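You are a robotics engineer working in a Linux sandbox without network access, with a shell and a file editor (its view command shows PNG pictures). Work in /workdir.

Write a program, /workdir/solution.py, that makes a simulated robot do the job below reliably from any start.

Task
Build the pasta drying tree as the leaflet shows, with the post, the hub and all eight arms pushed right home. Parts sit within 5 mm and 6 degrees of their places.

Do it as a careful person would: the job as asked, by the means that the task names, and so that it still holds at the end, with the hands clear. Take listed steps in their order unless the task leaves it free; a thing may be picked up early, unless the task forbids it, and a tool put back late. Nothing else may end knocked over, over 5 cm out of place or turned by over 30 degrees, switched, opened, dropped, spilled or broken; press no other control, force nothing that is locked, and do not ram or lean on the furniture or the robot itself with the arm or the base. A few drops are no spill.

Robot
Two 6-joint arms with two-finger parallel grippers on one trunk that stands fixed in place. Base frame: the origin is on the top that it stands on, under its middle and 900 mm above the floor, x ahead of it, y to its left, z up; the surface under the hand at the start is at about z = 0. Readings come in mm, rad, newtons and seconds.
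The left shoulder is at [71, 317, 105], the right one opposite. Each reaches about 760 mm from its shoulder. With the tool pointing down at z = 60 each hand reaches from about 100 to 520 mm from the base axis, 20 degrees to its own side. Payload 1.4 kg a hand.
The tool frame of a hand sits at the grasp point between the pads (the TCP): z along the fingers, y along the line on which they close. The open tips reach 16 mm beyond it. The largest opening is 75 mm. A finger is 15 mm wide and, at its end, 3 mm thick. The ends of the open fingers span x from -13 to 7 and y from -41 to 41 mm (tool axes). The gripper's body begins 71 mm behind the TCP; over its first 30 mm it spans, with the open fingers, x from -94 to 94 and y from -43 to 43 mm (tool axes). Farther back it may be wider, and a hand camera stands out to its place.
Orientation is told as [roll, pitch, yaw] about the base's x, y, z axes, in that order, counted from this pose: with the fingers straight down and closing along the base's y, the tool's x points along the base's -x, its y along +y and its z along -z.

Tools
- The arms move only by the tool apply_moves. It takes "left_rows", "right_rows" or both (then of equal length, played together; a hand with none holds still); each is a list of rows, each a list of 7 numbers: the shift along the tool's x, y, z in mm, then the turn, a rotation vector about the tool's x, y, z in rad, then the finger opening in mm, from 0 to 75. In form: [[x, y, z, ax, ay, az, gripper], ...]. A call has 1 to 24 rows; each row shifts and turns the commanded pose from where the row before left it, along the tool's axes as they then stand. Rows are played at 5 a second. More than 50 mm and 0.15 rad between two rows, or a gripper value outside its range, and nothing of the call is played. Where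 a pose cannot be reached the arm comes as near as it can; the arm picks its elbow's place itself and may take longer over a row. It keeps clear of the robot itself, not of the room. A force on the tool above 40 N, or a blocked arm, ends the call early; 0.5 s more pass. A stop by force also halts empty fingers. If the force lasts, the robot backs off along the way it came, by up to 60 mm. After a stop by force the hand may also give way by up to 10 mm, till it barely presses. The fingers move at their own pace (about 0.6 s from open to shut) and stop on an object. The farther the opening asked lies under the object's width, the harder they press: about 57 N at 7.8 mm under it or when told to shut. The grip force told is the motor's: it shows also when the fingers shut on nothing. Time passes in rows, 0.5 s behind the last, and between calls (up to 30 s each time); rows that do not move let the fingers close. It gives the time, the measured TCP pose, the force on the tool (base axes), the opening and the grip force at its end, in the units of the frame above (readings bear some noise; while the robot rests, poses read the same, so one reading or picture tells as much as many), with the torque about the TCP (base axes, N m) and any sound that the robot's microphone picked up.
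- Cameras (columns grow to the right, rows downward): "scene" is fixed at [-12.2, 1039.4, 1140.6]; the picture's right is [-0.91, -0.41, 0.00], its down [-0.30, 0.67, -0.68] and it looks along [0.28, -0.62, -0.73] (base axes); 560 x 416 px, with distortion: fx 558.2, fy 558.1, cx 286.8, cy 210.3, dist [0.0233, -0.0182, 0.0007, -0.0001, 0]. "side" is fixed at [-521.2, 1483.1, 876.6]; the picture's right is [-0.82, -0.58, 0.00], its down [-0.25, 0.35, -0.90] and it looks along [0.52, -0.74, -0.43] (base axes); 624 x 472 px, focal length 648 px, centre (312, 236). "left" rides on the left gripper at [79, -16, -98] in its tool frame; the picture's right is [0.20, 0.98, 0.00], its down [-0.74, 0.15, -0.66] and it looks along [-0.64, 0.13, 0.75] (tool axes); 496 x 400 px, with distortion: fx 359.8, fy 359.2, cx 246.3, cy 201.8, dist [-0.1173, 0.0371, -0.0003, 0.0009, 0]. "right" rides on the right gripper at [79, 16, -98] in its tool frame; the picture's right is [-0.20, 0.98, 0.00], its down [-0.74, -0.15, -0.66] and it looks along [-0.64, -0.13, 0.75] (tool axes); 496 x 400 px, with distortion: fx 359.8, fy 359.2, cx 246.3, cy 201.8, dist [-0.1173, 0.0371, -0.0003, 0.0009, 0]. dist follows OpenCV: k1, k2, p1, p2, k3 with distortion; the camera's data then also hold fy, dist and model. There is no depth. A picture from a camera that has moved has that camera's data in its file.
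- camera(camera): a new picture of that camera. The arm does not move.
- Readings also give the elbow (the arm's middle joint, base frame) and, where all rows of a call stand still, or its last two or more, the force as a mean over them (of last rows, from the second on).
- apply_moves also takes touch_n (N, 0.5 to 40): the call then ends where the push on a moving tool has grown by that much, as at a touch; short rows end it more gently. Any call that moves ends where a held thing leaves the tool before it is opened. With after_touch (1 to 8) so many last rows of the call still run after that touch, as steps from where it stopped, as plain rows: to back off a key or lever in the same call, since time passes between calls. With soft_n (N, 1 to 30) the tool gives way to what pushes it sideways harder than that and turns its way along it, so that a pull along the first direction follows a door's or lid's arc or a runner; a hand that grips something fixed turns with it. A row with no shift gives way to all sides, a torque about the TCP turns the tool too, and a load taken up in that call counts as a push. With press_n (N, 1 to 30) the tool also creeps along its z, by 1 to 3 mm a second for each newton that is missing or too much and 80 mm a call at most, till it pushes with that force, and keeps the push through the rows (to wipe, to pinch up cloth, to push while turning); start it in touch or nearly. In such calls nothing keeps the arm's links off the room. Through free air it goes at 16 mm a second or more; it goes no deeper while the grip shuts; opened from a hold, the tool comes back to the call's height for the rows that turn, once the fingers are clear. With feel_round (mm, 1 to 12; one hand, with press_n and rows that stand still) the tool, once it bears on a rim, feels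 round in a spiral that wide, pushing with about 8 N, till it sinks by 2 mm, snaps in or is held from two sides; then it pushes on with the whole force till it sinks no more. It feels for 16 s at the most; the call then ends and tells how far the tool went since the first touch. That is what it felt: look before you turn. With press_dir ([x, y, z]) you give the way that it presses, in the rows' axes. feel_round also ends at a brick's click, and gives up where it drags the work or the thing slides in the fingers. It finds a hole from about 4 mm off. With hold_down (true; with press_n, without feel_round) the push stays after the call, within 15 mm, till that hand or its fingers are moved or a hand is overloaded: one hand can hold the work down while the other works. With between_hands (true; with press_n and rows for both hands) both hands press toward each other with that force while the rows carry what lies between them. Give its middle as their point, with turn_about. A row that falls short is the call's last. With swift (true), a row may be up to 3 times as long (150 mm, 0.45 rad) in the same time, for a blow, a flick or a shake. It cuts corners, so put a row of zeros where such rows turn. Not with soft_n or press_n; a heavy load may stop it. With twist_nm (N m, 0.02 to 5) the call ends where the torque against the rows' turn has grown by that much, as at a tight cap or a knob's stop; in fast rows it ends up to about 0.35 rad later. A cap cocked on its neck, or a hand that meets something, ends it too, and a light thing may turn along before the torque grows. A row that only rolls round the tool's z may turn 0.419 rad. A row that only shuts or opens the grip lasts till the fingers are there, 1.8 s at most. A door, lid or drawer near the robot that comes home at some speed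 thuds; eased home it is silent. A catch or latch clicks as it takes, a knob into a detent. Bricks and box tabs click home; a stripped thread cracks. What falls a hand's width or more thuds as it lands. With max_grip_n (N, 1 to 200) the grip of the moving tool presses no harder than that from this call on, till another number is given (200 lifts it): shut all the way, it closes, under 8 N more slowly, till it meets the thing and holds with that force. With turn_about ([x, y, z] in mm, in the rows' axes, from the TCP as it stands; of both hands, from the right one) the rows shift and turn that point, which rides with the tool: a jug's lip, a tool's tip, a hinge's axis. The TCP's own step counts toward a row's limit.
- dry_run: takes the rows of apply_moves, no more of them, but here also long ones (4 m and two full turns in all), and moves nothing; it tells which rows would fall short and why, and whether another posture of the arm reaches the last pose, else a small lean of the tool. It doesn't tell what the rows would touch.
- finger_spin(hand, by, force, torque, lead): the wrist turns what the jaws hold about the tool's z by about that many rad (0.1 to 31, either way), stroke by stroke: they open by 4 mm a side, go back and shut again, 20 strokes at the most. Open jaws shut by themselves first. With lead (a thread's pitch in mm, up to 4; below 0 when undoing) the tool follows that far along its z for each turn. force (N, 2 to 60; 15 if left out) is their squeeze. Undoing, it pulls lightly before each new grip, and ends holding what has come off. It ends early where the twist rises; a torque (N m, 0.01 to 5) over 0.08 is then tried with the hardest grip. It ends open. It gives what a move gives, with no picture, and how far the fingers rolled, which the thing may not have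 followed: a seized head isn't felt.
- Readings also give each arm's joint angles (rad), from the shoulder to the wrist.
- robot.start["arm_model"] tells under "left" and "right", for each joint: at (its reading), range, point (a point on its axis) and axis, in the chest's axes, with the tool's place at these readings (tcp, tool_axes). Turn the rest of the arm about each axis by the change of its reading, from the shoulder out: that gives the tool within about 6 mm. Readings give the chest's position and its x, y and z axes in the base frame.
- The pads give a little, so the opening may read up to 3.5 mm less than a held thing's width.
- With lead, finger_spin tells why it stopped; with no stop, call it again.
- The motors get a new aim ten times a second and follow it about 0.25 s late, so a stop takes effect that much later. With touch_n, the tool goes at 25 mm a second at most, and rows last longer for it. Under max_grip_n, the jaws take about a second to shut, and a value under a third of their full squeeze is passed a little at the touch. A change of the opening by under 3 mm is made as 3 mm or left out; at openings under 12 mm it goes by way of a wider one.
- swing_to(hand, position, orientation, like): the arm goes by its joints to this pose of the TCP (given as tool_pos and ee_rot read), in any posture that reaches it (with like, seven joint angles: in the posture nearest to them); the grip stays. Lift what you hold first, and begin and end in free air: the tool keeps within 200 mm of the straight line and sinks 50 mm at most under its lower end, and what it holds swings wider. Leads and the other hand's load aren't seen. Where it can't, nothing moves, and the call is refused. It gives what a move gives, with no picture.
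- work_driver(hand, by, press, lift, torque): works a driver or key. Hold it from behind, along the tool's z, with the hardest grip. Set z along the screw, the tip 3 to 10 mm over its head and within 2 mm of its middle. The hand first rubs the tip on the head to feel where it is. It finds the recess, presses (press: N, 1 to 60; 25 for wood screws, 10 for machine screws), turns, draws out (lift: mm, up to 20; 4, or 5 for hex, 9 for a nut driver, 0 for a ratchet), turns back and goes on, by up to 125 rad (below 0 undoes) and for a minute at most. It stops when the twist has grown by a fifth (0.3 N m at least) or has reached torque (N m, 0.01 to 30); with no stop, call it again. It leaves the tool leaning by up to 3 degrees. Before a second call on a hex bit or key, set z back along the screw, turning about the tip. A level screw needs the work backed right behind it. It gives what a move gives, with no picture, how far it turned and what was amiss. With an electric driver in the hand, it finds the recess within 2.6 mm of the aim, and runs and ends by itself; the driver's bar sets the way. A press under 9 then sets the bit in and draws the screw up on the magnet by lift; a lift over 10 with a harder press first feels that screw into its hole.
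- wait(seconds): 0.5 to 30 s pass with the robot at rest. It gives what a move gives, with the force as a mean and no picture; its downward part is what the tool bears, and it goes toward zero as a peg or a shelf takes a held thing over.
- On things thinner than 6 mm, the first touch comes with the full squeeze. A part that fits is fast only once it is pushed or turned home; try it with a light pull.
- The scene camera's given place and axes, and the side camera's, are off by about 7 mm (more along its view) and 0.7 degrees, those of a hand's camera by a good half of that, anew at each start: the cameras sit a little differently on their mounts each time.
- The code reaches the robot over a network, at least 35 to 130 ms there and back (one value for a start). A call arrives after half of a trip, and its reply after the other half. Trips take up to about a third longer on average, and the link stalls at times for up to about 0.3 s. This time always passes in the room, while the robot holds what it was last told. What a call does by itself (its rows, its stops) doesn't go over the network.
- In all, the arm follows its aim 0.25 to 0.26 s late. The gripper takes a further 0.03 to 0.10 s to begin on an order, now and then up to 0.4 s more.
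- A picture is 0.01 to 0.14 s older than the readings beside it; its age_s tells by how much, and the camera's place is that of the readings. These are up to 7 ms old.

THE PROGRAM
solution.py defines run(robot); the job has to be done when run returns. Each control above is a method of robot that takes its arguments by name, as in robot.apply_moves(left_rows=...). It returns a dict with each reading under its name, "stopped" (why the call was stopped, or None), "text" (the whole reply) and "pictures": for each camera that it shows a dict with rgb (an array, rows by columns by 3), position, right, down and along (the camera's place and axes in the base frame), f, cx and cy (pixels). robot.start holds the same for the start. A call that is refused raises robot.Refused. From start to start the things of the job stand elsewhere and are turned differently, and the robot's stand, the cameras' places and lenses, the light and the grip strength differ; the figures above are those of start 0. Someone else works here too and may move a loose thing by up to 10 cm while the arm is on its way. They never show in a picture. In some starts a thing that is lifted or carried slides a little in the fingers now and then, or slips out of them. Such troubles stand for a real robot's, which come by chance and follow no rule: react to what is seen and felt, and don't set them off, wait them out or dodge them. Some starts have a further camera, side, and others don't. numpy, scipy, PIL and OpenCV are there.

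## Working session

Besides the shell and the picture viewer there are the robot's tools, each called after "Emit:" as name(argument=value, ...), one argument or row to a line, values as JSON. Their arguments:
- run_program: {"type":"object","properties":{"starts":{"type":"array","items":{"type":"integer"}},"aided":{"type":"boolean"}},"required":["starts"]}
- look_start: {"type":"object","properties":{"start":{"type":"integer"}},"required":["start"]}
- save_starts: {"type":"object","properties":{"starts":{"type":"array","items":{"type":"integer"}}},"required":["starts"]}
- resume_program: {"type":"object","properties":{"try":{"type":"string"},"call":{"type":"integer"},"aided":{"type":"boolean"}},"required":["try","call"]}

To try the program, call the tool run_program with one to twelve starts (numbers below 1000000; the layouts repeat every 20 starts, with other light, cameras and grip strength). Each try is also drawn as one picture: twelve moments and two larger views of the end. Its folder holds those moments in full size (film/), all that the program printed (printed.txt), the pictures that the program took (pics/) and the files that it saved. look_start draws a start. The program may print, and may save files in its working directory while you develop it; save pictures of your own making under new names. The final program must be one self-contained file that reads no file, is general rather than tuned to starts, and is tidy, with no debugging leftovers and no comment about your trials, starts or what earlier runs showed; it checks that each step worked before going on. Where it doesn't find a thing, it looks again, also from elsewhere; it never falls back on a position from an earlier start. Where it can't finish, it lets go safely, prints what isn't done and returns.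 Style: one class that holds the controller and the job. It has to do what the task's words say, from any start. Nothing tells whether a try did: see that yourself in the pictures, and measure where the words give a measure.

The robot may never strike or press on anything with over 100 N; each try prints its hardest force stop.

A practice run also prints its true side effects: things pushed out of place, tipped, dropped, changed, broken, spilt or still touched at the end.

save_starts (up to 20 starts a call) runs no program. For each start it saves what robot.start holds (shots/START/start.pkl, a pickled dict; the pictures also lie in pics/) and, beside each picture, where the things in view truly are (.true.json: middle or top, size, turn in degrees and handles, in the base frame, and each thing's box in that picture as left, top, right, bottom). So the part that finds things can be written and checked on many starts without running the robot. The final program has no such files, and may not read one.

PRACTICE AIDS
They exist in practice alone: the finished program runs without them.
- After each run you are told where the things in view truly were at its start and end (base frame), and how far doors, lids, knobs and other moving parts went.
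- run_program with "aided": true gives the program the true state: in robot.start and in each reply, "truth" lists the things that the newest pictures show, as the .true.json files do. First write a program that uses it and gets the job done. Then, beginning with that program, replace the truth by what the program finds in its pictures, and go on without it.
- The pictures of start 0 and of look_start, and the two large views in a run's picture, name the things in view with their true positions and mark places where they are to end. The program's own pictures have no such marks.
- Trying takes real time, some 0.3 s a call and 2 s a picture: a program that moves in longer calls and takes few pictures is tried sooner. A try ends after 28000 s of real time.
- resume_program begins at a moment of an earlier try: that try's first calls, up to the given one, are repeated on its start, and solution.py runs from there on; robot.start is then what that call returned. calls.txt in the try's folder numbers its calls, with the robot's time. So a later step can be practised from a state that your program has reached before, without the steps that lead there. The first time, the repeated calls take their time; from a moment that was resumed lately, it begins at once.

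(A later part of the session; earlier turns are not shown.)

```bash
cd /workdir; sed -n 420,442p src/2_vis.py; cat src/3_move.py
```

```text
        """Takes a picture, updates all that it shows, and gives the parts that it confirms.
        A part that isn't where it was is sought close by; a loose one is else forgotten."""
        shot, before = self.snap(arm), self.snapshot()
        seen, refuted = self.fit(shot, self.known())
        if len(refuted) > 1:  # more likely the camera is off than that all these have moved
            after = self.snapshot()
            self.restore(before)
            self.cov[arm.slots[DRIFT], arm.slots[DRIFT]] += radians(0.6) ** 2
            found, missed = self.fit(shot, self.known())
            if len(found) > len(seen):
                seen, refuted = found, missed
            else:
                self.restore(after)
        for root in [part for part in self.parts if part in map(self.root, refuted)]:
            seen += self.refit(shot, root, refuted, seen)
        for part in self.known():
            part.absent = 0 if part in seen else part.absent + (part in refuted)
            wanted = self.job and part is self.job.part
            if part.absent > (not wanted) and part.parent is None and self.family(part) == [part]:
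                self.forget(part)
        missing = [part for part in self.parts if part.T is None]
        self.discover(shot)
        return seen + [part for part in missing if part.T is not None]
    # ---------------------------------------------------------------- planning

    @staticmethod
    def hand_balls(arm, width):
        side = -1 if arm.name == 'left' else 1
        balls = [beads([-44, 0, -180], [-44, 0, -110], 31), [[86, 17 * side, -106, 17]],
                 beads([-10, 3 * side, -118], [70, 15 * side, -108], 8)]
        balls += [beads([-78, y, -86], [-8, y, -86], 19) for y in (-27, 0, 27)]
        carriage = max(13, 31 - width / 2)  # a shut finger's carriage stands out on the far side
        finger = np.vstack([[[0, 1.5, 11, 5.5], [1, 2.5, 2, 6], [-11, 2, 2, 5.5], [-1, 4, -10, 8],
                             [-20, 3, -10, 7], [-4, 7, -24, 11], [-29, 5, -24, 10]],
                            beads([-46, 9, -43], [-6, 11, -43], 13),
                            beads([-72, carriage, -63], [-6, carriage, -60], 15)])
        return np.vstack(balls + [(finger + [0, width / 2, 0, 0]) * [1, s, 1, 1] for s in (-1, 1)])

    def balls(self, arm, q, width=None):
        """Spheres round the base, upper arm, forearm, wrist and hand. The hand is as it is now,
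        with what it holds, or else empty and open by this width."""
        frames = self.frames(arm, q)
        hand = self.hand_balls(arm, arm.width if width is None else width)
        if arm.held and width is None:
            hand = np.vstack([hand, carry_balls(arm.held.T, KIT[arm.held.kind].balls)])
        return [carry_balls(T, balls) for T, balls in zip(frames[:4] + frames[6:], arm.balls + [hand])]

    @staticmethod
    def between(balls, others):
        """Smallest gap between two sets of spheres."""
        a, b = balls[..., :3], others[..., :3]
        squares = (a * a).sum(-1)[..., None] + (b * b).sum(-1)[..., None, :] - 2 * a @ b.swapaxes(-1, -2)
        return (np.sqrt(squares.clip(0)) - balls[..., 3:] - others[..., None, :, 3]).min((-1, -2))

    def part_gap(self, balls, ignore=()):
        """Smallest gap between spheres and the parts that no hand holds."""
        gap = np.full(balls.shape[:-2], 99.0)
        for part in self.known():
            if part not in ignore and part.parent not in self.arms:
                x, y, z = np.moveaxis(carry(inv(self.where(part)), balls[..., :3]), -1, 0)
                for radius, z0, z1 in KIT[part.kind].hull:
                    out, over = np.hypot(x, y) - radius, np.maximum(z0 - z, z - z1)
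                    apart = np.hypot(out.clip(0), over.clip(0)) + np.maximum(out, over).clip(None, 0)
                    gap = np.minimum(gap, (apart - balls[..., 3]).min(-1))
        return gap

    def room_gap(self, balls):
        """Smallest gap to the board, the robot's mast and mounting plates, the leaflet that leans
        back at the far side of the bench area and the clutter round that area."""
        x, y, z, radius = np.moveaxis(balls, -1, 0)
        (_, y0), (x1, y1) = self.bench
        sides = np.maximum.reduce([np.minimum(y - y0, y1 - y), z - 200, 180 - x])
        slope = np.minimum.reduce([0.85 * (x1 - x) + 0.52 * z, y - y0 - 150, y1 - 150 - y])
        front = np.maximum.reduce([x1 - x, z - 280, slope])
        mast = np.hypot((x - 20).clip(0), y) - 50
        x2, y2, _ = self.left.links[0][:3, 3]
        plates = np.maximum(abs(x - x2) - 40, 0.7 * (abs(abs(y) - y2) + z) - 105)
        board = np.where(radius < 7.5, z + 10, z) - BOARD
        return (np.minimum.reduce([sides, front, mast, plates, board]) - radius).min(-1)

    def clearance(self, arm, q, ignore=(), width=None, alone=False, extra=()):
        """Smallest gap between the arm at q and anything else, extra spheres included."""
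        base, upper, *outer = self.balls(arm, q, width=width)
        moving = np.concatenate(outer, -2)
        gaps = [self.room_gap(moving), self.part_gap(np.concatenate([upper, moving], -2), ignore),
                self.between(np.concatenate(outer[1:], -2), np.concatenate([base, upper], -2)) - 12]
        if len(extra):
            gaps.append(self.between(np.concatenate([upper, moving], -2), extra))
        if not alone:
            other = self.other(arm)
            gaps.append(self.between(moving, np.vstack(self.balls(other, other.q))) - 10)
        return np.minimum.reduce(gaps)

    def other(self, arm):
        return self.left if arm is self.right else self.right

    def margin(self, arm, tools, **options):
        """For rows of tool poses: the least slack or clearance."""
        q = self.aim(arm, tools.reshape(-1, *tools.shape[-3:]))
        room = self.slack(arm, q).min(-1)
        near = np.flatnonzero(room > 0)
        for k in np.array_split(near, 1 + len(near) * q.shape[1] // 150) if len(near) else ():
            room[k] = np.minimum(room[k], self.clearance(arm, q[k], **options).min(-1))
        return room.reshape(tools.shape[:-3])

    def route(self, arm, goal):
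        """Waypoints of a clear way to these joint angles, or None. It grows a random tree from
        either end, and asks for less room the longer it takes."""
        def clearance(q):
            return np.minimum.reduce([self.clearance(arm, q)]
                                     + [norm((q - bar) * LEVERS, axis=1) / 2 - 20 for bar in arm.barred])

        ends = np.array([arm.goal, goal])
        room, slack, wanted = clearance(ends), min(self.slack(arm, ends).min(), 6), 22

        def clear(a, b):
            q = np.linspace(a, b, int(norm((b - a) * LEVERS) / 14) + 2)
            away = norm((q[:, None] - ends) * LEVERS, axis=-1)
            return (self.slack(arm, q).min() > slack - 1e-6
                    and (clearance(q) > np.minimum((room - 2 + away / 12).min(1), wanted)).all())

        trees = [[[end]] for end in ends]
        path = list(ends) if clear(*ends) else None
        for k in range(0 if path else 1500):
            wanted = max(22 - k / 40, 13)
            target = ends[0] + self.rng.random() * (goal - ends[0])
            target += self.rng.normal(size=6) * self.rng.uniform(0.1, 0.3 + k / 500)
            target = target.clip(arm.limits[0] + 0.07, arm.limits[1] - 0.07)
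            grown, facing = (min(tree, key=lambda branch: norm((branch[-1] - target) * LEVERS))
                             for tree in (trees[k % 2], trees[1 - k % 2]))
            way = target - grown[-1]
            node = grown[-1] + way * min(1, self.rng.uniform(30, 220) / norm(way * LEVERS))
            if clear(grown[-1], node):
                trees[k % 2].append(grown + [node])
                if clear(node, facing[-1]):
                    path = (grown + [node] + facing[::-1])[::-1 if k % 2 else 1]
                    break
        if path is None:
            return None
        short = [0]
        while short[-1] < len(path) - 1:
            short.append(next(k for k in range(len(path) - 1, short[-1], -1)
                              if k == short[-1] + 1 or clear(path[short[-1]], path[k])))
        return np.array([path[k] for k in short[1:]])

    def viewpoints(self, arm, points, distance, dislike, extra):
        """Joint angles from which the camera sees these points, best first: along a line of sight
        that the function dislike rates low."""
        point = np.mean(points, 0)
        heading = np.arctan2(*(point - arm.links[0][:3, 3])[1::-1])
        yaw, pitch, roll, column, row, far = self.rng.uniform(
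            [-2.4, -0.6, -2.2, -0.3, -0.4, 0.8], [2.4, 2.0, 2.2, 0.3, 0.05, 1.6], (30000, 6)).T
        eyes = spin(Z, heading + yaw) @ spin(Y, -pitch) @ DOWN @ spin(Z, roll) @ self.mount(arm)
        rays = np.einsum('nij,nj->ni', eyes[:, :3, :3], unit(np.c_[column, row, np.ones(len(row))]))
        eyes[:, :3, 3] = point - distance * far[:, None] * rays
        q = self.aim(arm, eyes @ inv(self.mount(arm)))
        q, eyes, rays, far = (a[self.slack(arm, q) > 9] for a in (q, eyes, rays, far))
        seen = carry(inv(eyes), points).reshape(-1, 3)
        hidden = (abs(seen[:, :2]) > seen[:, 2:] * [0.66, 0.52]).any(1)
        for solid in self.finger_solids(arm.width):
            hidden |= self.beyond(self.hull(carry(inv(self.mount(arm)), solid)), seen) < 0.03
        hidden = hidden.reshape(len(q), len(points))
        cost = dislike(rays) + abs(far - 1) + norm((q - arm.q) * LEVERS, axis=1) / 3000
        order, other = np.argsort(cost + 2 * hidden.mean(1)), self.other(arm)
        screens = np.vstack(self.balls(other, other.q, other.width))
        clear = []
        for k in range(0, len(order), 100):
            batch = order[k:k + 100]
            clear += list(batch[self.clearance(arm, q[batch], extra=extra) > 22])
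            if len(clear) > 40:
                break
        for k in clear:
            hidden[k] |= self.screened(eyes[k, :3, 3], points, screens)
        return q[sorted(clear, key=lambda k: cost[k] + 2 * hidden[k].mean())]

    # ---------------------------------------------------------------- moving

    def play(self, arm, path):
        """Sends joint commands as rows. Where the robot would meet itself, it notes that instead."""
        for k in range(0, len(path), 24):
            tools = self.chain(arm, np.vstack([arm.sent, path[k:k + 24]]))[6]
            steps = untwist(inv(tools[:-1]) @ tools[1:])
            rows = {arm.name + '_rows': np.c_[steps, np.full(len(steps), arm.grip)].tolist()}
            short = abs(steps).max() > 1e-6 and re.search(r'short: row (\d+)', self.robot.dry_run(**rows)['text'])
            if short:
                arm.goal = arm.sent - arm.trim
                arm.barred.append(path[k + int(short[1]) - 1])
                raise RuntimeError(f'the {arm.name} arm cannot go that way')
            reply = self.robot.apply_moves(**rows)
            arm.sent = path[k:k + 24][-1]
            self.note(reply)
            if reply['stopped'] or any('out of reach' in key for key in reply):
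                arm.sent, arm.goal, arm.trim = arm.q, arm.q, np.zeros(6)
                raise RuntimeError(f"the move was stopped: {reply['stopped'] or 'out of reach'}")

    def follow(self, arm, waypoints, pace, rest=1):
        """Moves through joint waypoints at about pace mm a row."""
        arm.goal = waypoints[-1]
        nodes = np.vstack([arm.sent, np.clip(waypoints + arm.trim, *arm.limits + [[0.004], [-0.004]])])
        fine = np.vstack([nodes[:1]] + [np.linspace(a, b, 21)[1:] for a, b in zip(nodes, nodes[1:])])
        tools = self.chain(arm, fine)[6]
        steps = untwist(inv(tools[:-1]) @ tools[1:])
        length = np.cumsum(np.maximum(norm(steps[:, :3], axis=1), 230 * norm(steps[:, 3:], axis=1)) + 1e-6)
        count = int(length[-1] / pace) + 1
        at = np.r_[np.arange(1, count + 1) / count, np.ones(rest)] * length[-1]
        self.play(arm, np.array([np.interp(at, np.r_[0, length], column) for column in fine.T]).T)

    def travel(self, arm, goal):
        """Tries ways to these joint angles till the robot accepts one, and tells whether it did."""
        arm.barred = []
        for tries in range(6):
            barred = any(norm((goal - bar) * LEVERS) < 20 for bar in arm.barred)
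            waypoints = None if barred or self.slack(arm, goal) < 0 else self.route(arm, goal)
            if waypoints is None:
                break
            arm.trim = np.zeros(6)
            try:
                self.follow(arm, waypoints, 28, rest=2)
                return True
            except RuntimeError:
                if len(arm.barred) == tries:
                    raise
        return False

    def go(self, arm, *goals):
        """Goes to the first of these joint angles to which there is a clear way."""
        if not any(self.travel(arm, goal) for goal in goals):
            raise RuntimeError(f'there is no clear way for the {arm.name} arm')
        if arm.held:
            self.shake(arm.held, 1.5)

    def straight(self, arm, T):
        """Joint waypoints of the straight line to the tool pose T."""
        start = self.frames(arm, arm.goal)[6]
        q = self.aim(arm, start @ twist(np.linspace(0, 1, 9)[1:, None] * untwist(inv(start) @ T)))
        if self.slack(arm, q).min() < 0:
            raise RuntimeError(f'the {arm.name} arm is at a joint limit')
        return q

    def slide(self, arm, T, pace=12.0):
        self.follow(arm, self.straight(arm, T), pace)

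    def servo(self, arm, T, gain=0.6):
        """A short, slow move. Friction leaves the joints off their goals, so a share of the last
        miss is added to the commands."""
        arm.trim = arm.trim + gain * (arm.goal - arm.q)
        self.slide(arm, T, 4)

    def fingers(self, arm, opening):
        arm.grip = float(opening)
        self.play(arm, np.tile(arm.sent, (4, 1)))

    def view(self, arm, points, distance, dislike, extra=()):
        """Looks at some points from a good place. Gives the parts that the picture confirms."""
        if arm.grip < 70:
            self.fingers(arm, 75)
        goals = self.viewpoints(arm, np.asarray(points, float), distance, dislike, extra)
        if not len(goals):
            return []
        self.go(arm, *goals[:9:3])
        return self.look(arm)

    def park(self, arm):
        goal = radians([85 * np.sign(arm.links[0][1, 3]), -120, 105, 75, 0, 0])
        if norm(arm.goal - goal) > 0.01:
            self.go(arm, goal)
```

```bash
cd /workdir; sed -n 1,290p src/4_job.py
```

```text
    # ---------------------------------------------------------------- finding the parts

    def scan(self, arm, patches):
        """Looks down on patches of the bench, as long as some part is missing."""
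        if arm.held:
            return
        for x, y in patches:
            if len(self.known()) < len(self.parts):
                points = [[x + dx, y + dy, 20] for dx in (-150, -70, 0, 70, 150) for dy in (-55, 0, 55)]
                self.view(arm, points, 310, lambda rays: np.arccos(-rays[:, 2]))
        self.park(arm)

    def survey(self):
        """Finds the parts, and with them the errors of both arms and the extent of the bench."""
        for arm in self.arms:
            self.fit(self.shot(arm, self.robot.start['pictures'][arm.name]), [arm])
        for arm in self.arms:
            self.slide(arm, shift([-30, -np.sign(arm.links[0][1, 3]) * 30, 20]) @ self.where(arm), 25)
        self.scan(self.left, [(375, y) for y in (540, 420, 300, 180)])
        self.scan(self.right, [(375, y) for y in (230, 110, -10, -130)])
        self.search()
        rods = np.array([self.where(rod)[:3, 3] for rod in self.rods if rod.T is not None and self.racked(rod)])
        if len(rods) > 4:
            self.bench = np.array([[0, rods[:, 1].min() - 115],
                                   [np.median(rods[:, 0]) + ROD_HALF + 30, rods[:, 1].max() + 115]])

    def racked(self, part):
        return part.kind == 'rod' and self.where(part)[2, 3] > BOARD + 11

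    def search(self):
        """Looks for missing parts round their last places, then all over, from new places each time."""
        for part in self.parts:
            if part.T is None and part.last is not None:
                arm = min(self.arms, key=lambda arm: (bool(arm.held), norm(arm.links[0][:3, 3] - part.last)))
                self.scan(arm, [(min(part.last[0], 400), part.last[1] + dy) for dy in (0, -90, 90)])
        for x in (400, 280):
            aside = self.rng.uniform(-50, 50)
            self.scan(self.left, [(x, y + aside) for y in range(600, 150, -110)])
            self.scan(self.right, [(x, y + aside) for y in range(-170, 280, 110)])

    def require(self, *parts):
        """Makes sure that the places of these parts are known."""
        if any(part.T is None for part in parts):
            self.search()
        for part in parts:
            if part.T is None:
                raise RuntimeError(f'the {part.kind} is not to be seen')

    # ---------------------------------------------------------------- choosing what comes next

    def make_places(self):
        """Where parts belong, with the leaflet's step. A place has several seats that look the
        same. The hub's holes don't tell how its socket is turned, so it has a row for each case."""
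        turns = spin(Z, np.arange(8) * pi / 4)
        places = [('post', self.foot, 2, turns[None, ::2] @ shift((FOOT_HEIGHT + SHOULDER) * Z)),
                  ('hub', self.post, 3, np.array([turns[::2], turns[1::2]]) @ shift(SHOULDER * Z))]
        rolls = spin(Z, radians([[180 + turn for turn in sorted(range(-120, 121, 12), key=abs)]]))
        places += [('rod', self.hub, 4 + k % 2, T @ shift((ROD_HALF - HOLE_DEPTH) * Z) @ rolls)
                   for k, T in enumerate(HOLE_FRAMES)]
        return [Rec(kind=kind, base=base, step=step, seats=seats, part=None, home=False, pushes=0)
                for kind, base, step, seats in places]

    def turns(self, part):
        """Renamings of a loose part's axes that leave it looking the same. Bars get their x up."""
        if part is self.hub:
            return spin(Z, np.arange(8) * pi / 4)
        up = self.where(part)[2]
        roll = np.arctan2(up[1], up[0])
        return spin(Z, roll - wrap(roll, pi / 2) * (part is self.post)) @ spin(X, np.array([0, pi]))

    def rods_by(self, step, but=None):
        """Spheres round the rods that will be in the hub by the end of a step."""
        seats = [place.seats[0, 0] for place in self.places[2:] if place.step <= step and place is not but]
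        return carry_balls(self.where(self.hub) @ np.array(seats), KIT['rod'].balls).reshape(-1, 4) if seats else ()

    def grasp_pose(self, part, grips):
        """Tool poses for grips on a part, raised where the fingertips would touch the ground."""
        tools = self.where(part) @ grips
        ground = min(BOARD, self.where(part)[2, 3] - 6) + 1.5
        tips = carry(tools, square(1, 16) * [6.5, KIT[part.kind].opening / 2, 1])[..., 2].min(-1)
        return shift((ground - tips).clip(0)[..., None] * Z) @ tools

    def pick_room(self, arm, part, step):
        """Room for taking a loose part up, for each of its turns and grips. Grasps that are like
        one that has failed come last."""
        kit, turns = KIT[part.kind], self.turns(part)
        tools = self.grasp_pose(part, turns[:, None] @ kit.grips)
        loose = [other for other in self.known() if other.parent is None and other.kind == 'rod']
        room = self.margin(arm, np.stack([tools, tools @ shift(-70 * Z), shift(60 * Z) @ tools], -3),
                           ignore=loose + [part], width=kit.opening, alone=True, extra=self.rods_by(step))
        hand = self.hand_balls(arm, kit.opening)
        hands = carry_balls(tools, hand)
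        close = np.minimum(self.part_gap(hands, [part]), self.part_gap(hands[..., hand[:, 2] < -70, :]) - 8)
        if self.racked(part):
            close = np.minimum(close, self.between(hands, carry_balls(self.where(part) @ turns[0], RACK_RAILS)))
        room = np.minimum(room, 15 * close)
        for T in self.shunned:
            like = norm((tools - T)[..., :3, :] * [50, 50, 50, 1], axis=(-1, -2)) < 25
            room[like] = np.minimum(room[like], 3 + room[like] / 10)
        return room

    def seat_room(self, arm, place, seats, grips, back=35):
        """Room for putting a part in and drawing the hand back, for these seats and grips."""
        kit, seats = KIT[place.kind], self.where(place.base) @ seats
        stops = [seats @ shift(out * Z) @ grips for out in (-kit.give, max(kit.depth + 14, 0.6 * kit.hover))]
        room = self.margin(arm, np.stack(stops + [seats @ grips @ shift(-back * Z)], -3), width=kit.width + 22,
                           ignore=[place.part, place.base if place.kind == 'hub' else None], alone=True,
                           extra=self.rods_by(place.step, place))
        if place.kind == 'rod':  # close to its own shoulder, the other hand can hardly watch
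            apart = norm((seats - self.other(arm).links[0])[..., :2, 3], axis=-1)
            room = np.minimum(room, (apart / 2 - 110).clip(5))
        return room

    def choose(self):
        """The next job in the leaflet's order, for the part nearest to the tree. All rods are
        matched with holes, arms and grips at once, so that none is left without room."""
        first = min((place for place in self.places if not place.part), key=lambda place: place.step)
        places = [place for place in self.places if place.kind == first.kind and not place.part]
        if any(part.T is None for part in self.parts if part.kind == first.kind):
            self.search()
        self.require(first.base)
        parts = [part for part in self.known() if part.kind == first.kind and part.parent is None]
        if not parts:
            raise RuntimeError(f'there is no {first.kind} to be seen')
        parts.sort(key=lambda part: norm((self.where(part) - self.where(self.foot))[:3, 3]))
        grips = KIT[first.kind].grips
        picks = {step: np.array([[self.pick_room(arm, part, 0 if (part, step) == (parts[0], first.step) else step)
                                  for arm in self.arms] for part in parts])
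                 for step in {place.step for place in places}}
        rooms = []
        for place in places:
            seats = np.array([self.seat_room(arm, place, place.seats, grips[:, None, None]) for arm in self.arms])
            pick, seat = picks[place.step], seats.max(3).min(2)[:, None]
            rooms.append(np.minimum(pick, seat) + 0.1 * np.minimum(pick + seat, 60))
        best = np.max(rooms, (2, 3, 4))
        matched = list(zip(*linear_sum_assignment(np.exp(-best.clip(-50) / 5))))
        pairs = [(i, k) for i, k in np.argwhere(best > 3) if places[i].step == first.step]
        if not pairs:
            raise RuntimeError(f'no hand can bring the {first.kind} to its place')
        i, k = min(pairs, key=lambda pair: (pair not in matched, pair[1], -best[pair]))
        side, turn, grip = np.unravel_index(rooms[i][k].argmax(), rooms[i][k].shape)
        self.attach(parts[k], None, self.turns(parts[k])[turn])
        self.tell('job', parts[k].kind, self.parts.index(parts[k]), self.where(parts[k])[:3, 3], 'place', self.places.index(places[i]), self.arms[side].name, grips[grip][:3, 3], grips[grip][:3, 2], grips[grip][2, 0].round(2), best[i, k].round(1))
        return Rec(part=parts[k], place=places[i], arm=self.arms[side], grip=grips[grip], seat=None, setbacks=0)

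    def choose_again(self, place):
        """The job of pushing a part home that stands out of its seat."""
        part, grips = place.part, KIT[place.kind].grips
        rooms = np.array([self.seat_room(arm, place, place.seats[0], grips[:, None], 70) for arm in self.arms])
        if rooms.max() < 3:
            raise RuntimeError(f'no hand can get at the {part.kind} to push it home')
        side, grip, seat = np.unravel_index(rooms.argmax(), rooms.shape)
        self.attach(part, place.base, spin(Z, untwist(inv(part.T) @ place.seats[0, seat])[5]))
        self.tell('job again', part.kind, self.places.index(place), self.arms[side].name, rooms.max())
        return Rec(part=part, place=place, arm=self.arms[side], grip=grips[grip], seat=place.seats[0, seat],
                   setbacks=0)

    def tell(self, *words):
        pass

    # ---------------------------------------------------------------- picking

    def pick(self, job):
        """Takes the job's part, looking twice on the way that it is still there, and lifts a loose one."""
        arm, part, kit, start = job.arm, job.part, KIT[job.part.kind], self.where(job.part)
        loose = part.parent is None
        self.park(self.other(arm))
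        self.fingers(arm, kit.opening if loose else kit.width + 22)
        self.go(arm, self.aim(arm, self.grasp_pose(part, job.grip) @ shift(-70 * Z)))
        for back in (28, 4):
            self.look(arm)
            if part.T is None or norm((self.where(part) - start)[:3] * [60, 60, 60, 1]) > 22:
                raise RuntimeError(f'the {part.kind} has been moved')
            self.slide(arm, self.grasp_pose(part, job.grip) @ shift(-back * Z), 10)
        self.servo(arm, self.grasp_pose(part, job.grip))
        if loose:
            part.origin, job.grasp = self.where(part), self.where(arm)
        self.take(job)
        if loose:
            self.slide(arm, shift(60 * Z) @ self.where(arm))
            self.shake(part, 1)
            self.look(arm)

    def take(self, job):
        """Shuts the fingers, which bring the part into their middle plane."""
        arm, part, opening = job.arm, job.part, job.arm.grip
        self.fingers(arm, 0)
        if abs(arm.width - KIT[part.kind].width + 1) > 3:
            self.shunned.append(self.where(arm))
            self.fingers(arm, opening)
            self.slide(arm, self.where(arm) @ shift(-50 * Z))
            self.shake(part, 3)
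            self.look(arm)
            raise RuntimeError(f'the fingers missed the {part.kind}')
        slip = untwist(inv(self.where(arm)) @ self.where(part) @ job.grip) * [1, 0, 1, 0, 1, 0]
        self.put(part, arm, twist(slip) @ inv(job.grip), 0, 0)
        self.loosen(part, [2, 0.25, 2], [0.6, 2, 0.6], about=job.grip)
        arm.held, job.place.part = part, None

    def set_down(self, job):
        """Lays the held part where it was taken from, or as near to that as there is room."""
        arm, part, seats = job.arm, job.part, job.place.seats[0]
        if hasattr(job, 'grasp'):
            self.shunned.append(job.grasp)
        ways = np.c_[60 * np.mgrid[-2:2, -2:3].reshape(2, -1).T, np.zeros(20)]
        spots = shift(ways)[:, None] @ part.origin @ inv(seats[0]) @ seats
        tools = spots @ inv(part.T)
        room = np.minimum(self.margin(arm, shift(np.outer([30, 50], Z)) @ tools[..., None, :, :], alone=True),
                          2 * self.part_gap(carry_balls(spots, KIT[part.kind].balls)))
        best = np.unravel_index((room.clip(None, 12) - norm(ways, axis=1)[:, None] / 100 - tools[..., 2, 2]).argmax(), room.shape)
        self.park(self.other(arm))
        self.go(arm, self.aim(arm, shift(50 * Z) @ tools[best]))
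        self.look(arm)
        self.slide(arm, shift(8 * Z) @ spots[best] @ inv(part.T), 8)
        self.servo(arm, shift(Z) @ spots[best] @ inv(part.T))
        self.fingers(arm, KIT[part.kind].opening)
        arm.held = self.job = None
        self.put(part, None, spots[best], 3, 3)
        self.slide(arm, self.where(arm) @ shift(-60 * Z))
        self.look(arm)

    # ---------------------------------------------------------------- lining up

    def seat_pose(self, job):
        return self.where(job.place.base) @ job.seat

    def tool_for(self, job, out):
        """The tool pose that holds the job's part this far out of its seat."""
        return self.seat_pose(job) @ shift(out * Z) @ inv(job.part.T)

    def miss(self, part, place):
        """How far the part's leading point is beside and out of where it belongs."""
        lead = [KIT[part.kind].lead * Z]
        return (carry(inv(self.where(place.base) @ place.seats[0, 0]) @ self.where(part), lead) - lead)[0]

    def doubt(self, part, base, weights):
        """Covariance of the part's leading point against the base, weighted along the part's axes."""
        G, T = self.motion(part) - self.motion(base), self.where(part)
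        J = G[:3] + np.cross(G[3:].T, carry(T, [KIT[part.kind].lead * Z])).T
        J = T[:3, :3] * weights @ T[:3, :3].T @ J
        return J @ self.cov @ J.T

    def hover(self, job, out):
        """Carries the part to the roomiest of its seats, stopping this far out if that is in reach."""
        self.require(job.place.base)
        seats = job.place.seats[0]
        room = self.seat_room(job.arm, job.place, seats, inv(job.part.T))
        self.tell('   seat room', room.max())
        if room.max() <= 0:
            self.set_down(job)
            raise RuntimeError(f'the {job.part.kind} sits badly in the fingers')
        job.seat = seats[room.argmax()]
        self.park(self.other(job.arm))
        outs = np.linspace(out, KIT[job.part.kind].depth + 14, 5)
        goals = self.aim(job.arm, np.array([self.tool_for(job, out) for out in outs]))
        self.go(job.arm, *goals[self.slack(job.arm, goals) > 6][:1], goals[-1])

    def watch(self, arm, part, base, dislike, extra=()):
        """Has a free hand look at a part and its base."""
        marks = {'post': ([-130, -100, -30, 40], ring(80, FOOT_HEIGHT, 6), 310),
                 'hub': ([0, 0, 20, 40, 60], np.outer([40, 90, 130], Z), 190),
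                 'rod': ([-80, -55, 55, 85, 88], ring(HUB_RADIUS, 17, 5), 235)}
        levels, points, distance = marks[part.kind]
        own = np.vstack([np.outer(levels, Z)] + [ring(HUB_RADIUS, 0, 4)] * (part is self.hub))
        points = np.vstack([carry(self.where(part), own), carry(self.where(base), points)])
        return self.view(arm, points, distance, dislike, extra)

    def assist(self, job, dislike):
        """Has the other hand watch the job, out of the way that the working hand is to take."""
        way = [self.tool_for(job, 0), self.tool_for(job, 0) @ shift(-35 * Z), self.tool_for(job, 30)]
        extra = np.concatenate(self.balls(job.arm, self.aim(job.arm, np.array(way)))[2:], 1).reshape(-1, 4)
        base = self.where(job.place.base)
        seen = self.watch(self.other(job.arm), job.part, job.place.base, dislike, extra)
        if job.place.base.T is None or norm((self.where(job.place.base) - base)[:3] * [20, 20, 20, 1]) > 25:
            raise RuntimeError(f'the {job.place.base.kind} has been moved')
        return seen

    def find_socket(self, job):
        """Looks under the held hub to learn how its square socket is turned."""
        for _ in range(4):
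            if self.hub in self.assist(job, lambda rays: 3 * abs(rays[:, 2] - 0.62)):
                poses = self.hub.T @ spin(Z, np.array([0, pi / 4]))
                lead = self.best_pose(self.snap(self.other(job.arm)), self.hub, poses)
                self.tell('   socket', lead)
                if lead > 0.012:
                    return
        raise RuntimeError("the hub's socket is not to be seen")

    def sight(self, job):
```

```bash
cd /workdir; sed -n 290,551p src/4_job.py; cat dev/dbg.py dev/full.py dev/mk.sh dev/lg.sh
```

```text
    def sight(self, job):
        """Looks from two or more sides, till the part's place against its base is well known."""
        part, base, used, good = job.part, job.place.base, [np.zeros(3)], 0
        low, high = {'post': (-0.7, -0.35), 'hub': (-0.05, 0.5), 'rod': (-1, 0.6)}[part.kind]

        def dislike(rays):
            C = self.doubt(part, base, [1, 1, 0.5])
            return (np.einsum('ni,ij,nj->n', rays, C, rays) / np.trace(C)
                    + 0.6 * (rays @ self.where(part)[:3, 2]) ** 2 + ((rays @ np.transpose(used)) ** 6).sum(1)
                    + 4 * abs(rays[:, 2] - rays[:, 2].clip(low, high)))

        for k in range(6):
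            seen = self.assist(job, dislike)
            used.append(unit(self.seat_pose(job)[:3, 3] - self.eye(self.other(job.arm))[:3, 3]))
            good += part in seen and base in seen
            spread = np.sqrt(np.linalg.eigvalsh(self.doubt(part, base, [1, 1, 0.5])).max())
            self.tell('   sight', used[-1], good, round(spread, 2), self.miss(part, job.place))
            if good >= 2 and spread < 0.5 + 0.1 * k and part in seen and base in seen:
                return
        raise RuntimeError(f'the {part.kind} and its place are not seen well enough')

    def approach(self, job, out, tolerance):
        """Brings the part onto its way in, this far out of its seat."""
        for _ in range(7):
            self.servo(job.arm, self.tool_for(job, out))
            beside = norm(self.miss(job.part, job.place)[:2])
            if beside < tolerance:
                break
        if beside > 3 * tolerance:
            raise RuntimeError(f'the {job.part.kind} does not come into line')

    def line_up(self, job):
        """Brings the held part right in front of its seat."""
        arm, part, kit = job.arm, job.part, KIT[job.part.kind]
        if part is self.hub:
            self.hover(job, kit.hover + 13)
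            self.find_socket(job)
        self.hover(job, kit.hover)
        self.shake(part, 1.5)
        self.look(arm)
        self.sight(job)
        self.slide(arm, self.tool_for(job, kit.depth + 16), 8)
        self.approach(job, kit.depth + 8, 1.5)
        self.shake(part, 0.5)
        for eye in (self.other(arm), arm):
            self.look(eye)
            if job.place.base.T is None or job.place.base.absent or part.absent:
                raise RuntimeError(f'the {part.kind} or its place has shifted')
        self.approach(job, kit.depth + 3.5, 0.7)
        self.tell('   ready', self.miss(part, job.place))

    # ---------------------------------------------------------------- putting in

    def engaged(self, job):
        """Whether the held part's leading end is in its seat, or against the rim."""
        if job.seat is None or job.place.base.T is None:
            return False
        miss = self.miss(job.part, job.place)
        return norm(miss[:2]) < 15 and -15 < miss[2] < KIT[job.part.kind].depth + 1

    def wiggle(self, job, out, size=1.0):
        """Moves the part along its seat's axis till it is this far out, swaying it in a figure of
        eight. The tree is so light that a part which rubs would tip it over rather than slide."""
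        arm, seat = job.arm, self.seat_pose(job)
        start = (inv(seat) @ self.frames(arm, arm.goal)[6] @ job.part.T)[2, 3]
        cycles = max(round(abs(out - start) / 3.2), 3)
        t = np.arange(1, 8 * cycles + 1) / 8
        sway = size * np.c_[2.5 * np.sin(2 * pi * t), 2 * np.sin(pi * t), 0 * t]
        sway = sway @ (self.where(job.place.base) @ job.place.seats[0, 0])[:3, :3].T
        q = self.aim(arm, shift(sway) @ seat @ shift(np.outer(start + (out - start) * t / cycles, Z))
                     @ inv(job.part.T))
        if self.slack(arm, q).min() < 0:
            raise RuntimeError(f'the {arm.name} arm is at a joint limit')
        arm.goal = q[-1]
        self.play(arm, np.clip(np.vstack([q, q[-1]]) + arm.trim, *arm.limits + [[0.004], [-0.004]]))

    def lag(self, job):
        """How far the part is out of its seat while it leans on the tree. The filter isn't told."""
        before, tree = self.snapshot(), self.family(self.foot)
        for part in tree[:3]:
            self.loosen(part, 2 if part is self.foot else 0.2, 1.5, shift(KIT[part.kind].lead * Z))
        self.loosen(job.part, [1.5, 1.5, 1], 1)
        seen = self.fit(self.snap(self.other(job.arm)), tree + [job.part])[0]
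        lag = self.miss(job.part, job.place)
        self.restore(before)
        self.tell('   lag', lag, self.miss(job.part, job.place), job.part in seen, job.place.base in seen)
        return lag[2]

    def enter(self, job):
        """Pushes the part past the rim, then right home, and tells whether it went."""
        kit = KIT[job.part.kind]
        for out, limit in ((kit.depth - 7 - kit.give, kit.depth - 5), (-kit.give, 2.5)):
            if self.miss(job.part, job.place)[2] > out + 3:
                self.wiggle(job, out)
                if self.lag(job) > limit:
                    self.wiggle(job, out - 2, 1.4)
                    if self.lag(job) > limit + 1:
                        return False
        self.slide(job.arm, self.tool_for(job, -1), 4)
        return True

    def back_out(self, job):
        self.wiggle(job, KIT[job.part.kind].depth + 8)
        self.settle(4)

    def settle(self, mm):
        """After a push the tree stands upright again, but may have slid, and turned in its joints."""
        self.shake(self.foot, mm)
        for place in self.places[:2]:
            if place.home:
                play = wrap(untwist(inv(place.seats[0, 0]) @ place.part.T)[5], pi / 2).clip(-0.03, 0.03)
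                self.put(place.part, place.base, place.seats[0, 0] @ spin(Z, play), 0, 0)
                self.loosen(place.part, 0.3, [0.35, 0.35, 1], shift(KIT[place.kind].lead * Z))

    def draw_foot(self, job):
        """Slides the foot, by its post, to where both hands can reach and see all round it."""
        foot = self.where(self.foot)
        ways = np.c_[np.mgrid[-100:151:10, -150:151:10].reshape(2, -1).T, np.zeros(26 * 31)]
        for way in ways[np.argsort(norm(foot[:3, 3] + ways - WORKPLACE, axis=1) + norm(ways, axis=1) / 10)]:
            if norm(way) < 15:
                return
            steps = shift(np.outer([0.2, 0.4, 0.6, 0.8, 1], way))
            rims = carry_balls(steps @ foot, KIT['foot'].balls)
            if (self.part_gap(rims, [self.foot]).min() > min(self.part_gap(rims[0], [self.foot]) - 1, 35)
                    and self.part_gap(rims[-1], [self.foot]) > 15 and rims[-1, :, 0].max() < self.bench[1, 0] - 40
                    and self.margin(job.arm, steps @ self.where(job.arm), width=55, ignore=[self.foot],
                                    alone=True) > 8):
                break
        self.park(self.other(job.arm))
        self.foot.T = shift(way) @ self.foot.T
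        self.shake(self.foot, 4)
        self.slide(job.arm, self.tool_for(job, 0), 3)

    def let_go(self, job):
        """Leaves the part in its seat and draws the hand back."""
        arm, part, place, kit = job.arm, job.part, job.place, KIT[job.part.kind]
        arm.held, place.part, self.job = None, part, None
        place.pushes += 1
        lead, droop = shift((kit.lead + 10) * Z), DROOP * (part.kind == 'rod')
        self.put(part, place.base, place.seats[0, 0] @ lead @ spin(Y, -droop) @ inv(lead), 0, 0)
        self.loosen(part, 0.3, [1.2, 1.2, 0] if droop else [0.4, 0.4, 1], lead)
        self.settle(1.5)
        self.fingers(arm, kit.width + 22)
        self.slide(arm, self.where(arm) @ shift(-35 * Z), 6)

    # ---------------------------------------------------------------- checking

    def inspect(self, places):
        """Looks till it is known how deep the parts sit in these places. A part that is gone is
        forgotten. One that stands out gets another push, which is the job that this gives."""
        used, confirmed = [np.zeros(3)], []

        def spread(place):
            return np.sqrt(np.trace(self.doubt(place.part, place.base, Z))) + (place.part not in confirmed)

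        def dislike(rays):
            return (2 * (rays @ self.where(worst.part)[:3, 2]) ** 2 + ((rays @ np.transpose(used)) ** 6).sum(1)
                    + 2 * abs(rays[:, 2] - rays[:, 2].clip(-0.4 if worst.kind == 'post' else -1, 0.7)))

        for place in places:
            self.loosen(place.part, 3 * Z, 0)
        arms = sorted(self.arms, key=lambda arm: norm(self.eye(arm)[:3, 3] - self.where(places[0].part)[:3, 3]))
        for k in range(5 + len(places)):
            worst, arm = max(places, key=spread), arms[(k + 1) % 2]
            if spread(worst) < 0.8:
                break
            confirmed += self.watch(arm, worst.part, worst.base, dislike) if k else self.look(arm)
            used.append(unit(self.where(worst.part)[:3, 3] - self.eye(arm)[:3, 3]))
        job = None
        for place in places:
            out = self.miss(place.part, place)[2]
            self.tell('   inspect', self.places.index(place), k, round(out, 1), round(spread(place), 2), place.part.absent)
            if place.part.absent > 2 and not place.base.absent:
                self.forget(place.part)
                place.part = None
            elif out < 2:
                place.home = True
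            elif place.pushes < 4:
                job = job or self.choose_again(place)
            elif out < 5:
                place.home = True
            else:
                raise RuntimeError(f'the {place.kind} does not go right home')
        return job

    # ---------------------------------------------------------------- the whole job

    def advance(self):
        """Checks the parts put in last, or brings one more part into its place."""
        unchecked = [place for place in self.places if place.part and not place.home]
        if unchecked and not self.job:
            self.job = self.inspect(unchecked)
            return
        job = self.job = self.job or self.choose()
        if not job.arm.held:
            self.pick(job)
            if self.engaged(job):
                self.sight(job)
        for _ in range(3):
            if not self.engaged(job):
                if job.setbacks > 2:
                    return self.set_down(job)
                self.line_up(job)
            if self.enter(job):
                if job.part is self.post:
                    self.draw_foot(job)
                return self.let_go(job)
            self.back_out(job)
        raise RuntimeError(f'the {job.part.kind} does not go in')

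    def recover(self):
        """After a setback: sees whether the part is still in the fingers."""
        self.note(self.robot.wait(seconds=1))
        job = self.job
        if job and job.arm.held and job.arm.width < KIT[job.part.kind].width - 5:
            if self.engaged(job):
                return self.let_go(job)
            self.forget(job.part)
            job.arm.held = None
        if job and job.arm.held:
            job.setbacks += 1
        else:
            self.job = None

    def attempt(self, step, *arguments):
        """Runs a step. If that goes wrong, it tells so and clears up."""
        for action in (lambda: step(*arguments), self.recover):
            try:
                return action()
            except Exception as trouble:
                print(f'Setback: {trouble}.')
                self.tell('trouble', trouble)

    def work(self):
        """Goes on till all parts are home, or nothing more has been gained for some time."""
        most, idle = 0, 0
        while (count := sum(place.home for place in self.places)) < len(self.places) and idle < 14:
            most, idle = max(count, most), (idle + 1) * (count <= most)
            self.attempt(self.advance)

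    def free_hands(self):
        if self.job and self.job.arm.held:
            (self.let_go if self.engaged(self.job) else self.set_down)(self.job)
        for arm in self.arms:
            self.park(arm)

    def build(self):
        self.attempt(self.survey)
        self.work()
        if all(place.home for place in self.places):
            for place in self.places[2:]:  # the later rods may have shaken earlier ones loose
                place.home = False
            self.work()
        for _ in range(3):
            self.attempt(self.free_hands)
        undone = [place.kind for place in self.places if not place.home]
        if undone:
            print('Not home: ' + ', '.join(f'{undone.count(kind)} x {kind}' for kind in KIT if kind in undone) + '.')


def run(robot):
    TreeBuilder(robot).build()
"""Development harness: logs calls, draws overlays, saves checkpoints."""
import sys, pickle, time, copy, os, traceback
import numpy as np, cv2
sys.path.insert(0,'/workdir/dev')
import main
from main import *
np.set_printoptions(suppress=True, precision=2, linewidth=200)
class Proxy:
    def __init__(s, robot):
        s._r=robot; s.log=[('start',{},robot.start)]; s.start=robot.start; s.Refused=robot.Refused; s.f=open('log.pkl','wb'); pickle.dump(s.log[0],s.f)
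    def __getattr__(s, name):
        f=getattr(s._r,name)
        def call(**kw):
            r=f(**kw)
            if name=='dry_run':
                if 'every row' not in r['text']: print('   dry',r['text'][:200].replace('hand would fall short','')) 
                return r
            pickle.dump((name,kw,{**r,'pictures':{c:{**p,'rgb':None} for c,p in (r.get('pictures') or {}).items()}}),s.f); s.f.flush(); s.log.append((name,kw,{k:v for k,v in r.items() if k not in('pictures','text')}))
            extra={k:v for k,v in r.items() if not k.startswith(('left_','right_','chest')) and 'joints allow' not in k and k not in ('stopped','text','pictures','truth','time_s','taken','stops so far')}
            if r.get('stopped') or extra: print('   !',len(s.log)-1,r.get('stopped'),extra)
            return r
        return call
def overlay(b, shot, sc=2):
    im=cv2.resize(shot.image[:,:,::-1].astype(np.uint8),None,fx=sc,fy=sc,interpolation=cv2.INTER_CUBIC)
    for e in b.edges(shot,b.known()+[shot.arm]):
        b.locate_edge(shot,e,3); hit=e.found&(abs(e.offset)<0.8+e.noise)
        for p,h in zip((e.pixels+.5)*sc-.5,hit): cv2.circle(im,tuple(np.round(p).astype(int)),1,(255,0,0) if h else (0,0,255),-1)
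    return im
import copyreg
def _mk(): return Rec()
copyreg.pickle(Rec,lambda r:(_mk,(),r.__dict__))
def upgrade(d):
    from types import SimpleNamespace as SN
    m={id(x):Rec(**x.__dict__) for x in d['arms']+d['parts']}
    f=lambda v:[f(x) for x in v] if isinstance(v,list) else m.get(id(v),v)
    for r in m.values(): r.__dict__.update({k:f(v) for k,v in r.__dict__.items()})
    return {k:f(v) for k,v in d.items()}
def state(b):
    return {k:v for k,v in b.__dict__.items() if k not in('robot','reply','last')}
class Dev(TreeBuilder):
    def __init__(s, robot, ckpt=None):
        os.makedirs('ov',exist_ok=True); os.makedirs('st',exist_ok=True)
        p=Proxy(robot); s.base_call=0
        if ckpt:
            s.__dict__.update(pickle.load(open(ckpt,"rb"))); s.robot=p; s.base_call=int(os.path.basename(ckpt)[:4]); s.reply=robot.start
        else: super().__init__(p)
    @property
    def n(s): return len(s.robot.log)-1+s.base_call
    def mark(s,tag=''):
        pickle.dump(state(s),open('st/%04d%s.pkl'%(s.n,tag),'wb'))
        if tag: print('== mark',s.n,tag,'t',s.reply.get('time_s'))
    def shot(s,arm,pic):
        s.last=TreeBuilder.shot(arm,pic); return s.last
    def nm(s,p): return p.kind+str(s.parts.index(p)) if p.kind=='rod' else p.kind
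    def look(s,arm,*a,**k):
        s.mark(); t=time.process_time(); s.fits=[]
        before=s.eye(arm); P=[None if p.T is None else inv(before)@s.where(p) for p in s.parts]
        snap=s.snapshot(); ab=[p.absent for p in s.parts]
        seen=super().look(arm,*a,**k); e=s.eye(arm)
        d=[(s.nm(p),'new' if T is None else round(float(norm((inv(e)@s.where(p)-T)[:3,3])),1)) for p,T in zip(s.parts,P) if p in seen]
        lost=[s.nm(p) for p,T in zip(s.parts,P) if T is not None and p.T is None]
        ab=[s.nm(p) for p,a in zip(s.parts,ab) if p.absent>a]
        print('look',s.n,arm.name[0],' '.join('%s:%s'%x for x in d),'LOST %s'%lost if lost else '','ABSENT %s'%ab if ab else '','| '+' '.join(s.fits),'%.1fs'%(time.process_time()-t))
        cv2.imwrite('ov/%04d.jpg'%s.n,overlay(s,s.last,1.5),[1,85]); s.spy()
        return seen
    def fit(s,shot,things,**k):
        r=super().fit(shot,things,**k)
        if not k: s.__dict__.setdefault('fits',[]).append('%.0f'%shot.surprise+('-'+','.join(s.nm(p) for p in r[1] if p.kind!='hand') if r[1] else ''))
        return r
    def spy(s):
        """tells when a loose part has truly moved"""
        r=s.robot.log[-1][2]; old=s.__dict__.setdefault('spied',[])
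        for x in r.get('truth') or []:
            if x['name'].startswith('drying') and 'leaflet' not in x['name'] and x['centre'][2]<60 and not (s.job and s.job.arm.held and x['name'].endswith({'rod':'arm'}.get(s.job.part.kind,s.job.part.kind)) and norm(s.where(s.job.part)[:3,3]-x['centre'])<30):
                if not any(n==x['name'] and norm(np.subtract(c,x['centre']))<8 for n,c in old):
                    old.append((x['name'],x['centre']))
                    if len(old)>11: print('   TRUE new place',x['name'],x['centre'],x.get('yaw'),x.get('tilt'))
    def tell(s,*w):
        if w[0]=='trouble':
            if not isinstance(w[1],RuntimeError): traceback.print_exc(file=sys.stdout)
            return
        print(*w)
        if w[0].strip() in ('inspect','lag','ready') and s.truth(): print('        ',s.truth(s.job.place if s.job else s.places[w[1]]))
    def truth(s,place=None):
        for n,k,r in s.robot.log[::-1]:
            if n=='camera': return trod(s,r,(s.where(s.hub)@place.seats[0,0])[:3,3] if place and place.kind=='rod' else None) if r.get('truth') else None
    def advance(s):
        s.mark('job'); super().advance()
    def dump(s):
        for p in s.known():
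            T=s.where(p); G=s.motion(p); C=inv(screw(T))@G; sd=np.sqrt(np.diag(C@s.cov@C.T))*[1,1,1,57.3,57.3,57.3]
            print('  ',s.nm(p),T[:3,3],'z',T[:3,2],'x',T[:3,0],'sd',sd)
        for a in s.arms:
            print('  ',a.name,np.degrees(a.errors[:30]).reshape(5,6).round(2).tolist(),a.errors[30:]*np.r_[1,1,1,57.3,57.3,57.3,1,1,1,57.3,57.3,57.3,1])
    def save(s): pass
def guard(f):
    def run(robot):
        box=[]; out=sys.stdout; sys.stdout=open('out.txt','w',buffering=1); t=time.time()
        try: f(robot,box)
        except Exception: traceback.print_exc(file=sys.stdout)
        finally:
            if box: box[0].save()
            sys.stdout.close(); sys.stdout=out
            L=open('out.txt').read().splitlines()
            print('\n'.join([l[:150] for l in L if l.startswith(('Set','Not','Trace')) or 'Error' in l][:14]+['real %.0f s, cpu %.0f s'%(time.time()-t,time.process_time())]))
    return run
def tru(b,names=('post','hub','foot')):
    r=b.robot.log[-1][2]; out=[]
    t=r.get('truth') or []
    if isinstance(t,dict): t=t.get('things',t)
    for x in t:
        if any(x['name'].endswith(n) for n in names): out.append((x['name'].split()[-1],x['centre'],x.get('yaw'),x.get('tilt')))
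    return out
def resume(robot,box,run,tag):
    import glob
    b=Dev(robot,sorted(glob.glob('/workdir/runs/%s/st/*%s.pkl'%(run if '_' in str(run) else '%03d_*'%run,tag)))[-1]); box.append(b); return b
DEG=np.array([1,1,1,57.3,57.3,57.3])
def trod(b,r=None,near=None):
    """true rods near the hub: radial distance of the middle, height over the hub's middle, azimuth, tilt"""
    t=(r or b.robot.log[-1][2]).get('truth') or []
    hub=[x for x in t if x['name'].endswith('hub')]
    if not hub or hub[0]['centre'][2]<200: return [(x['name'].split()[-1],x['centre'],x['yaw'],x['tilt']) for x in t if x['name'][-4:] in ('post','foot')]
    h=np.array(hub[0]['centre']); out=[]
    for x in t:
        if x['name']=='drying arm' and x['centre'][2]>200 and (near is None or norm(near-x['centre'])<55):
            d=np.array(x['centre'])-h
            out.append('r%.1f dz%.0f az%.0f tilt%s'%(np.hypot(*d[:2]),d[2],np.degrees(np.arctan2(d[1],d[0])),x['tilt']))
    return 'hub %s yaw %s tilt %s | '%(h,hub[0]['yaw'],hub[0]['tilt'])+' | '.join(out)
import os
os.environ['OMP_NUM_THREADS']=os.environ['OPENBLAS_NUM_THREADS']='1'
import sys; sys.path.insert(0,'/workdir/dev')
from dbg import *
@guard
def run(robot,box):
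    b=Dev(robot); box.append(b); b.build()
cat /workdir/src/[0-9]_*.py > /workdir/dev/main.py
grep -vE "^look .*\| [0-9]{1,2} [0-9.]+s$|sight|seat room|^         |== mark|lag|ready|None \{'stops so far" /workdir/runs/$1/out.txt | uniq | cut -c1-${2:-190}
```

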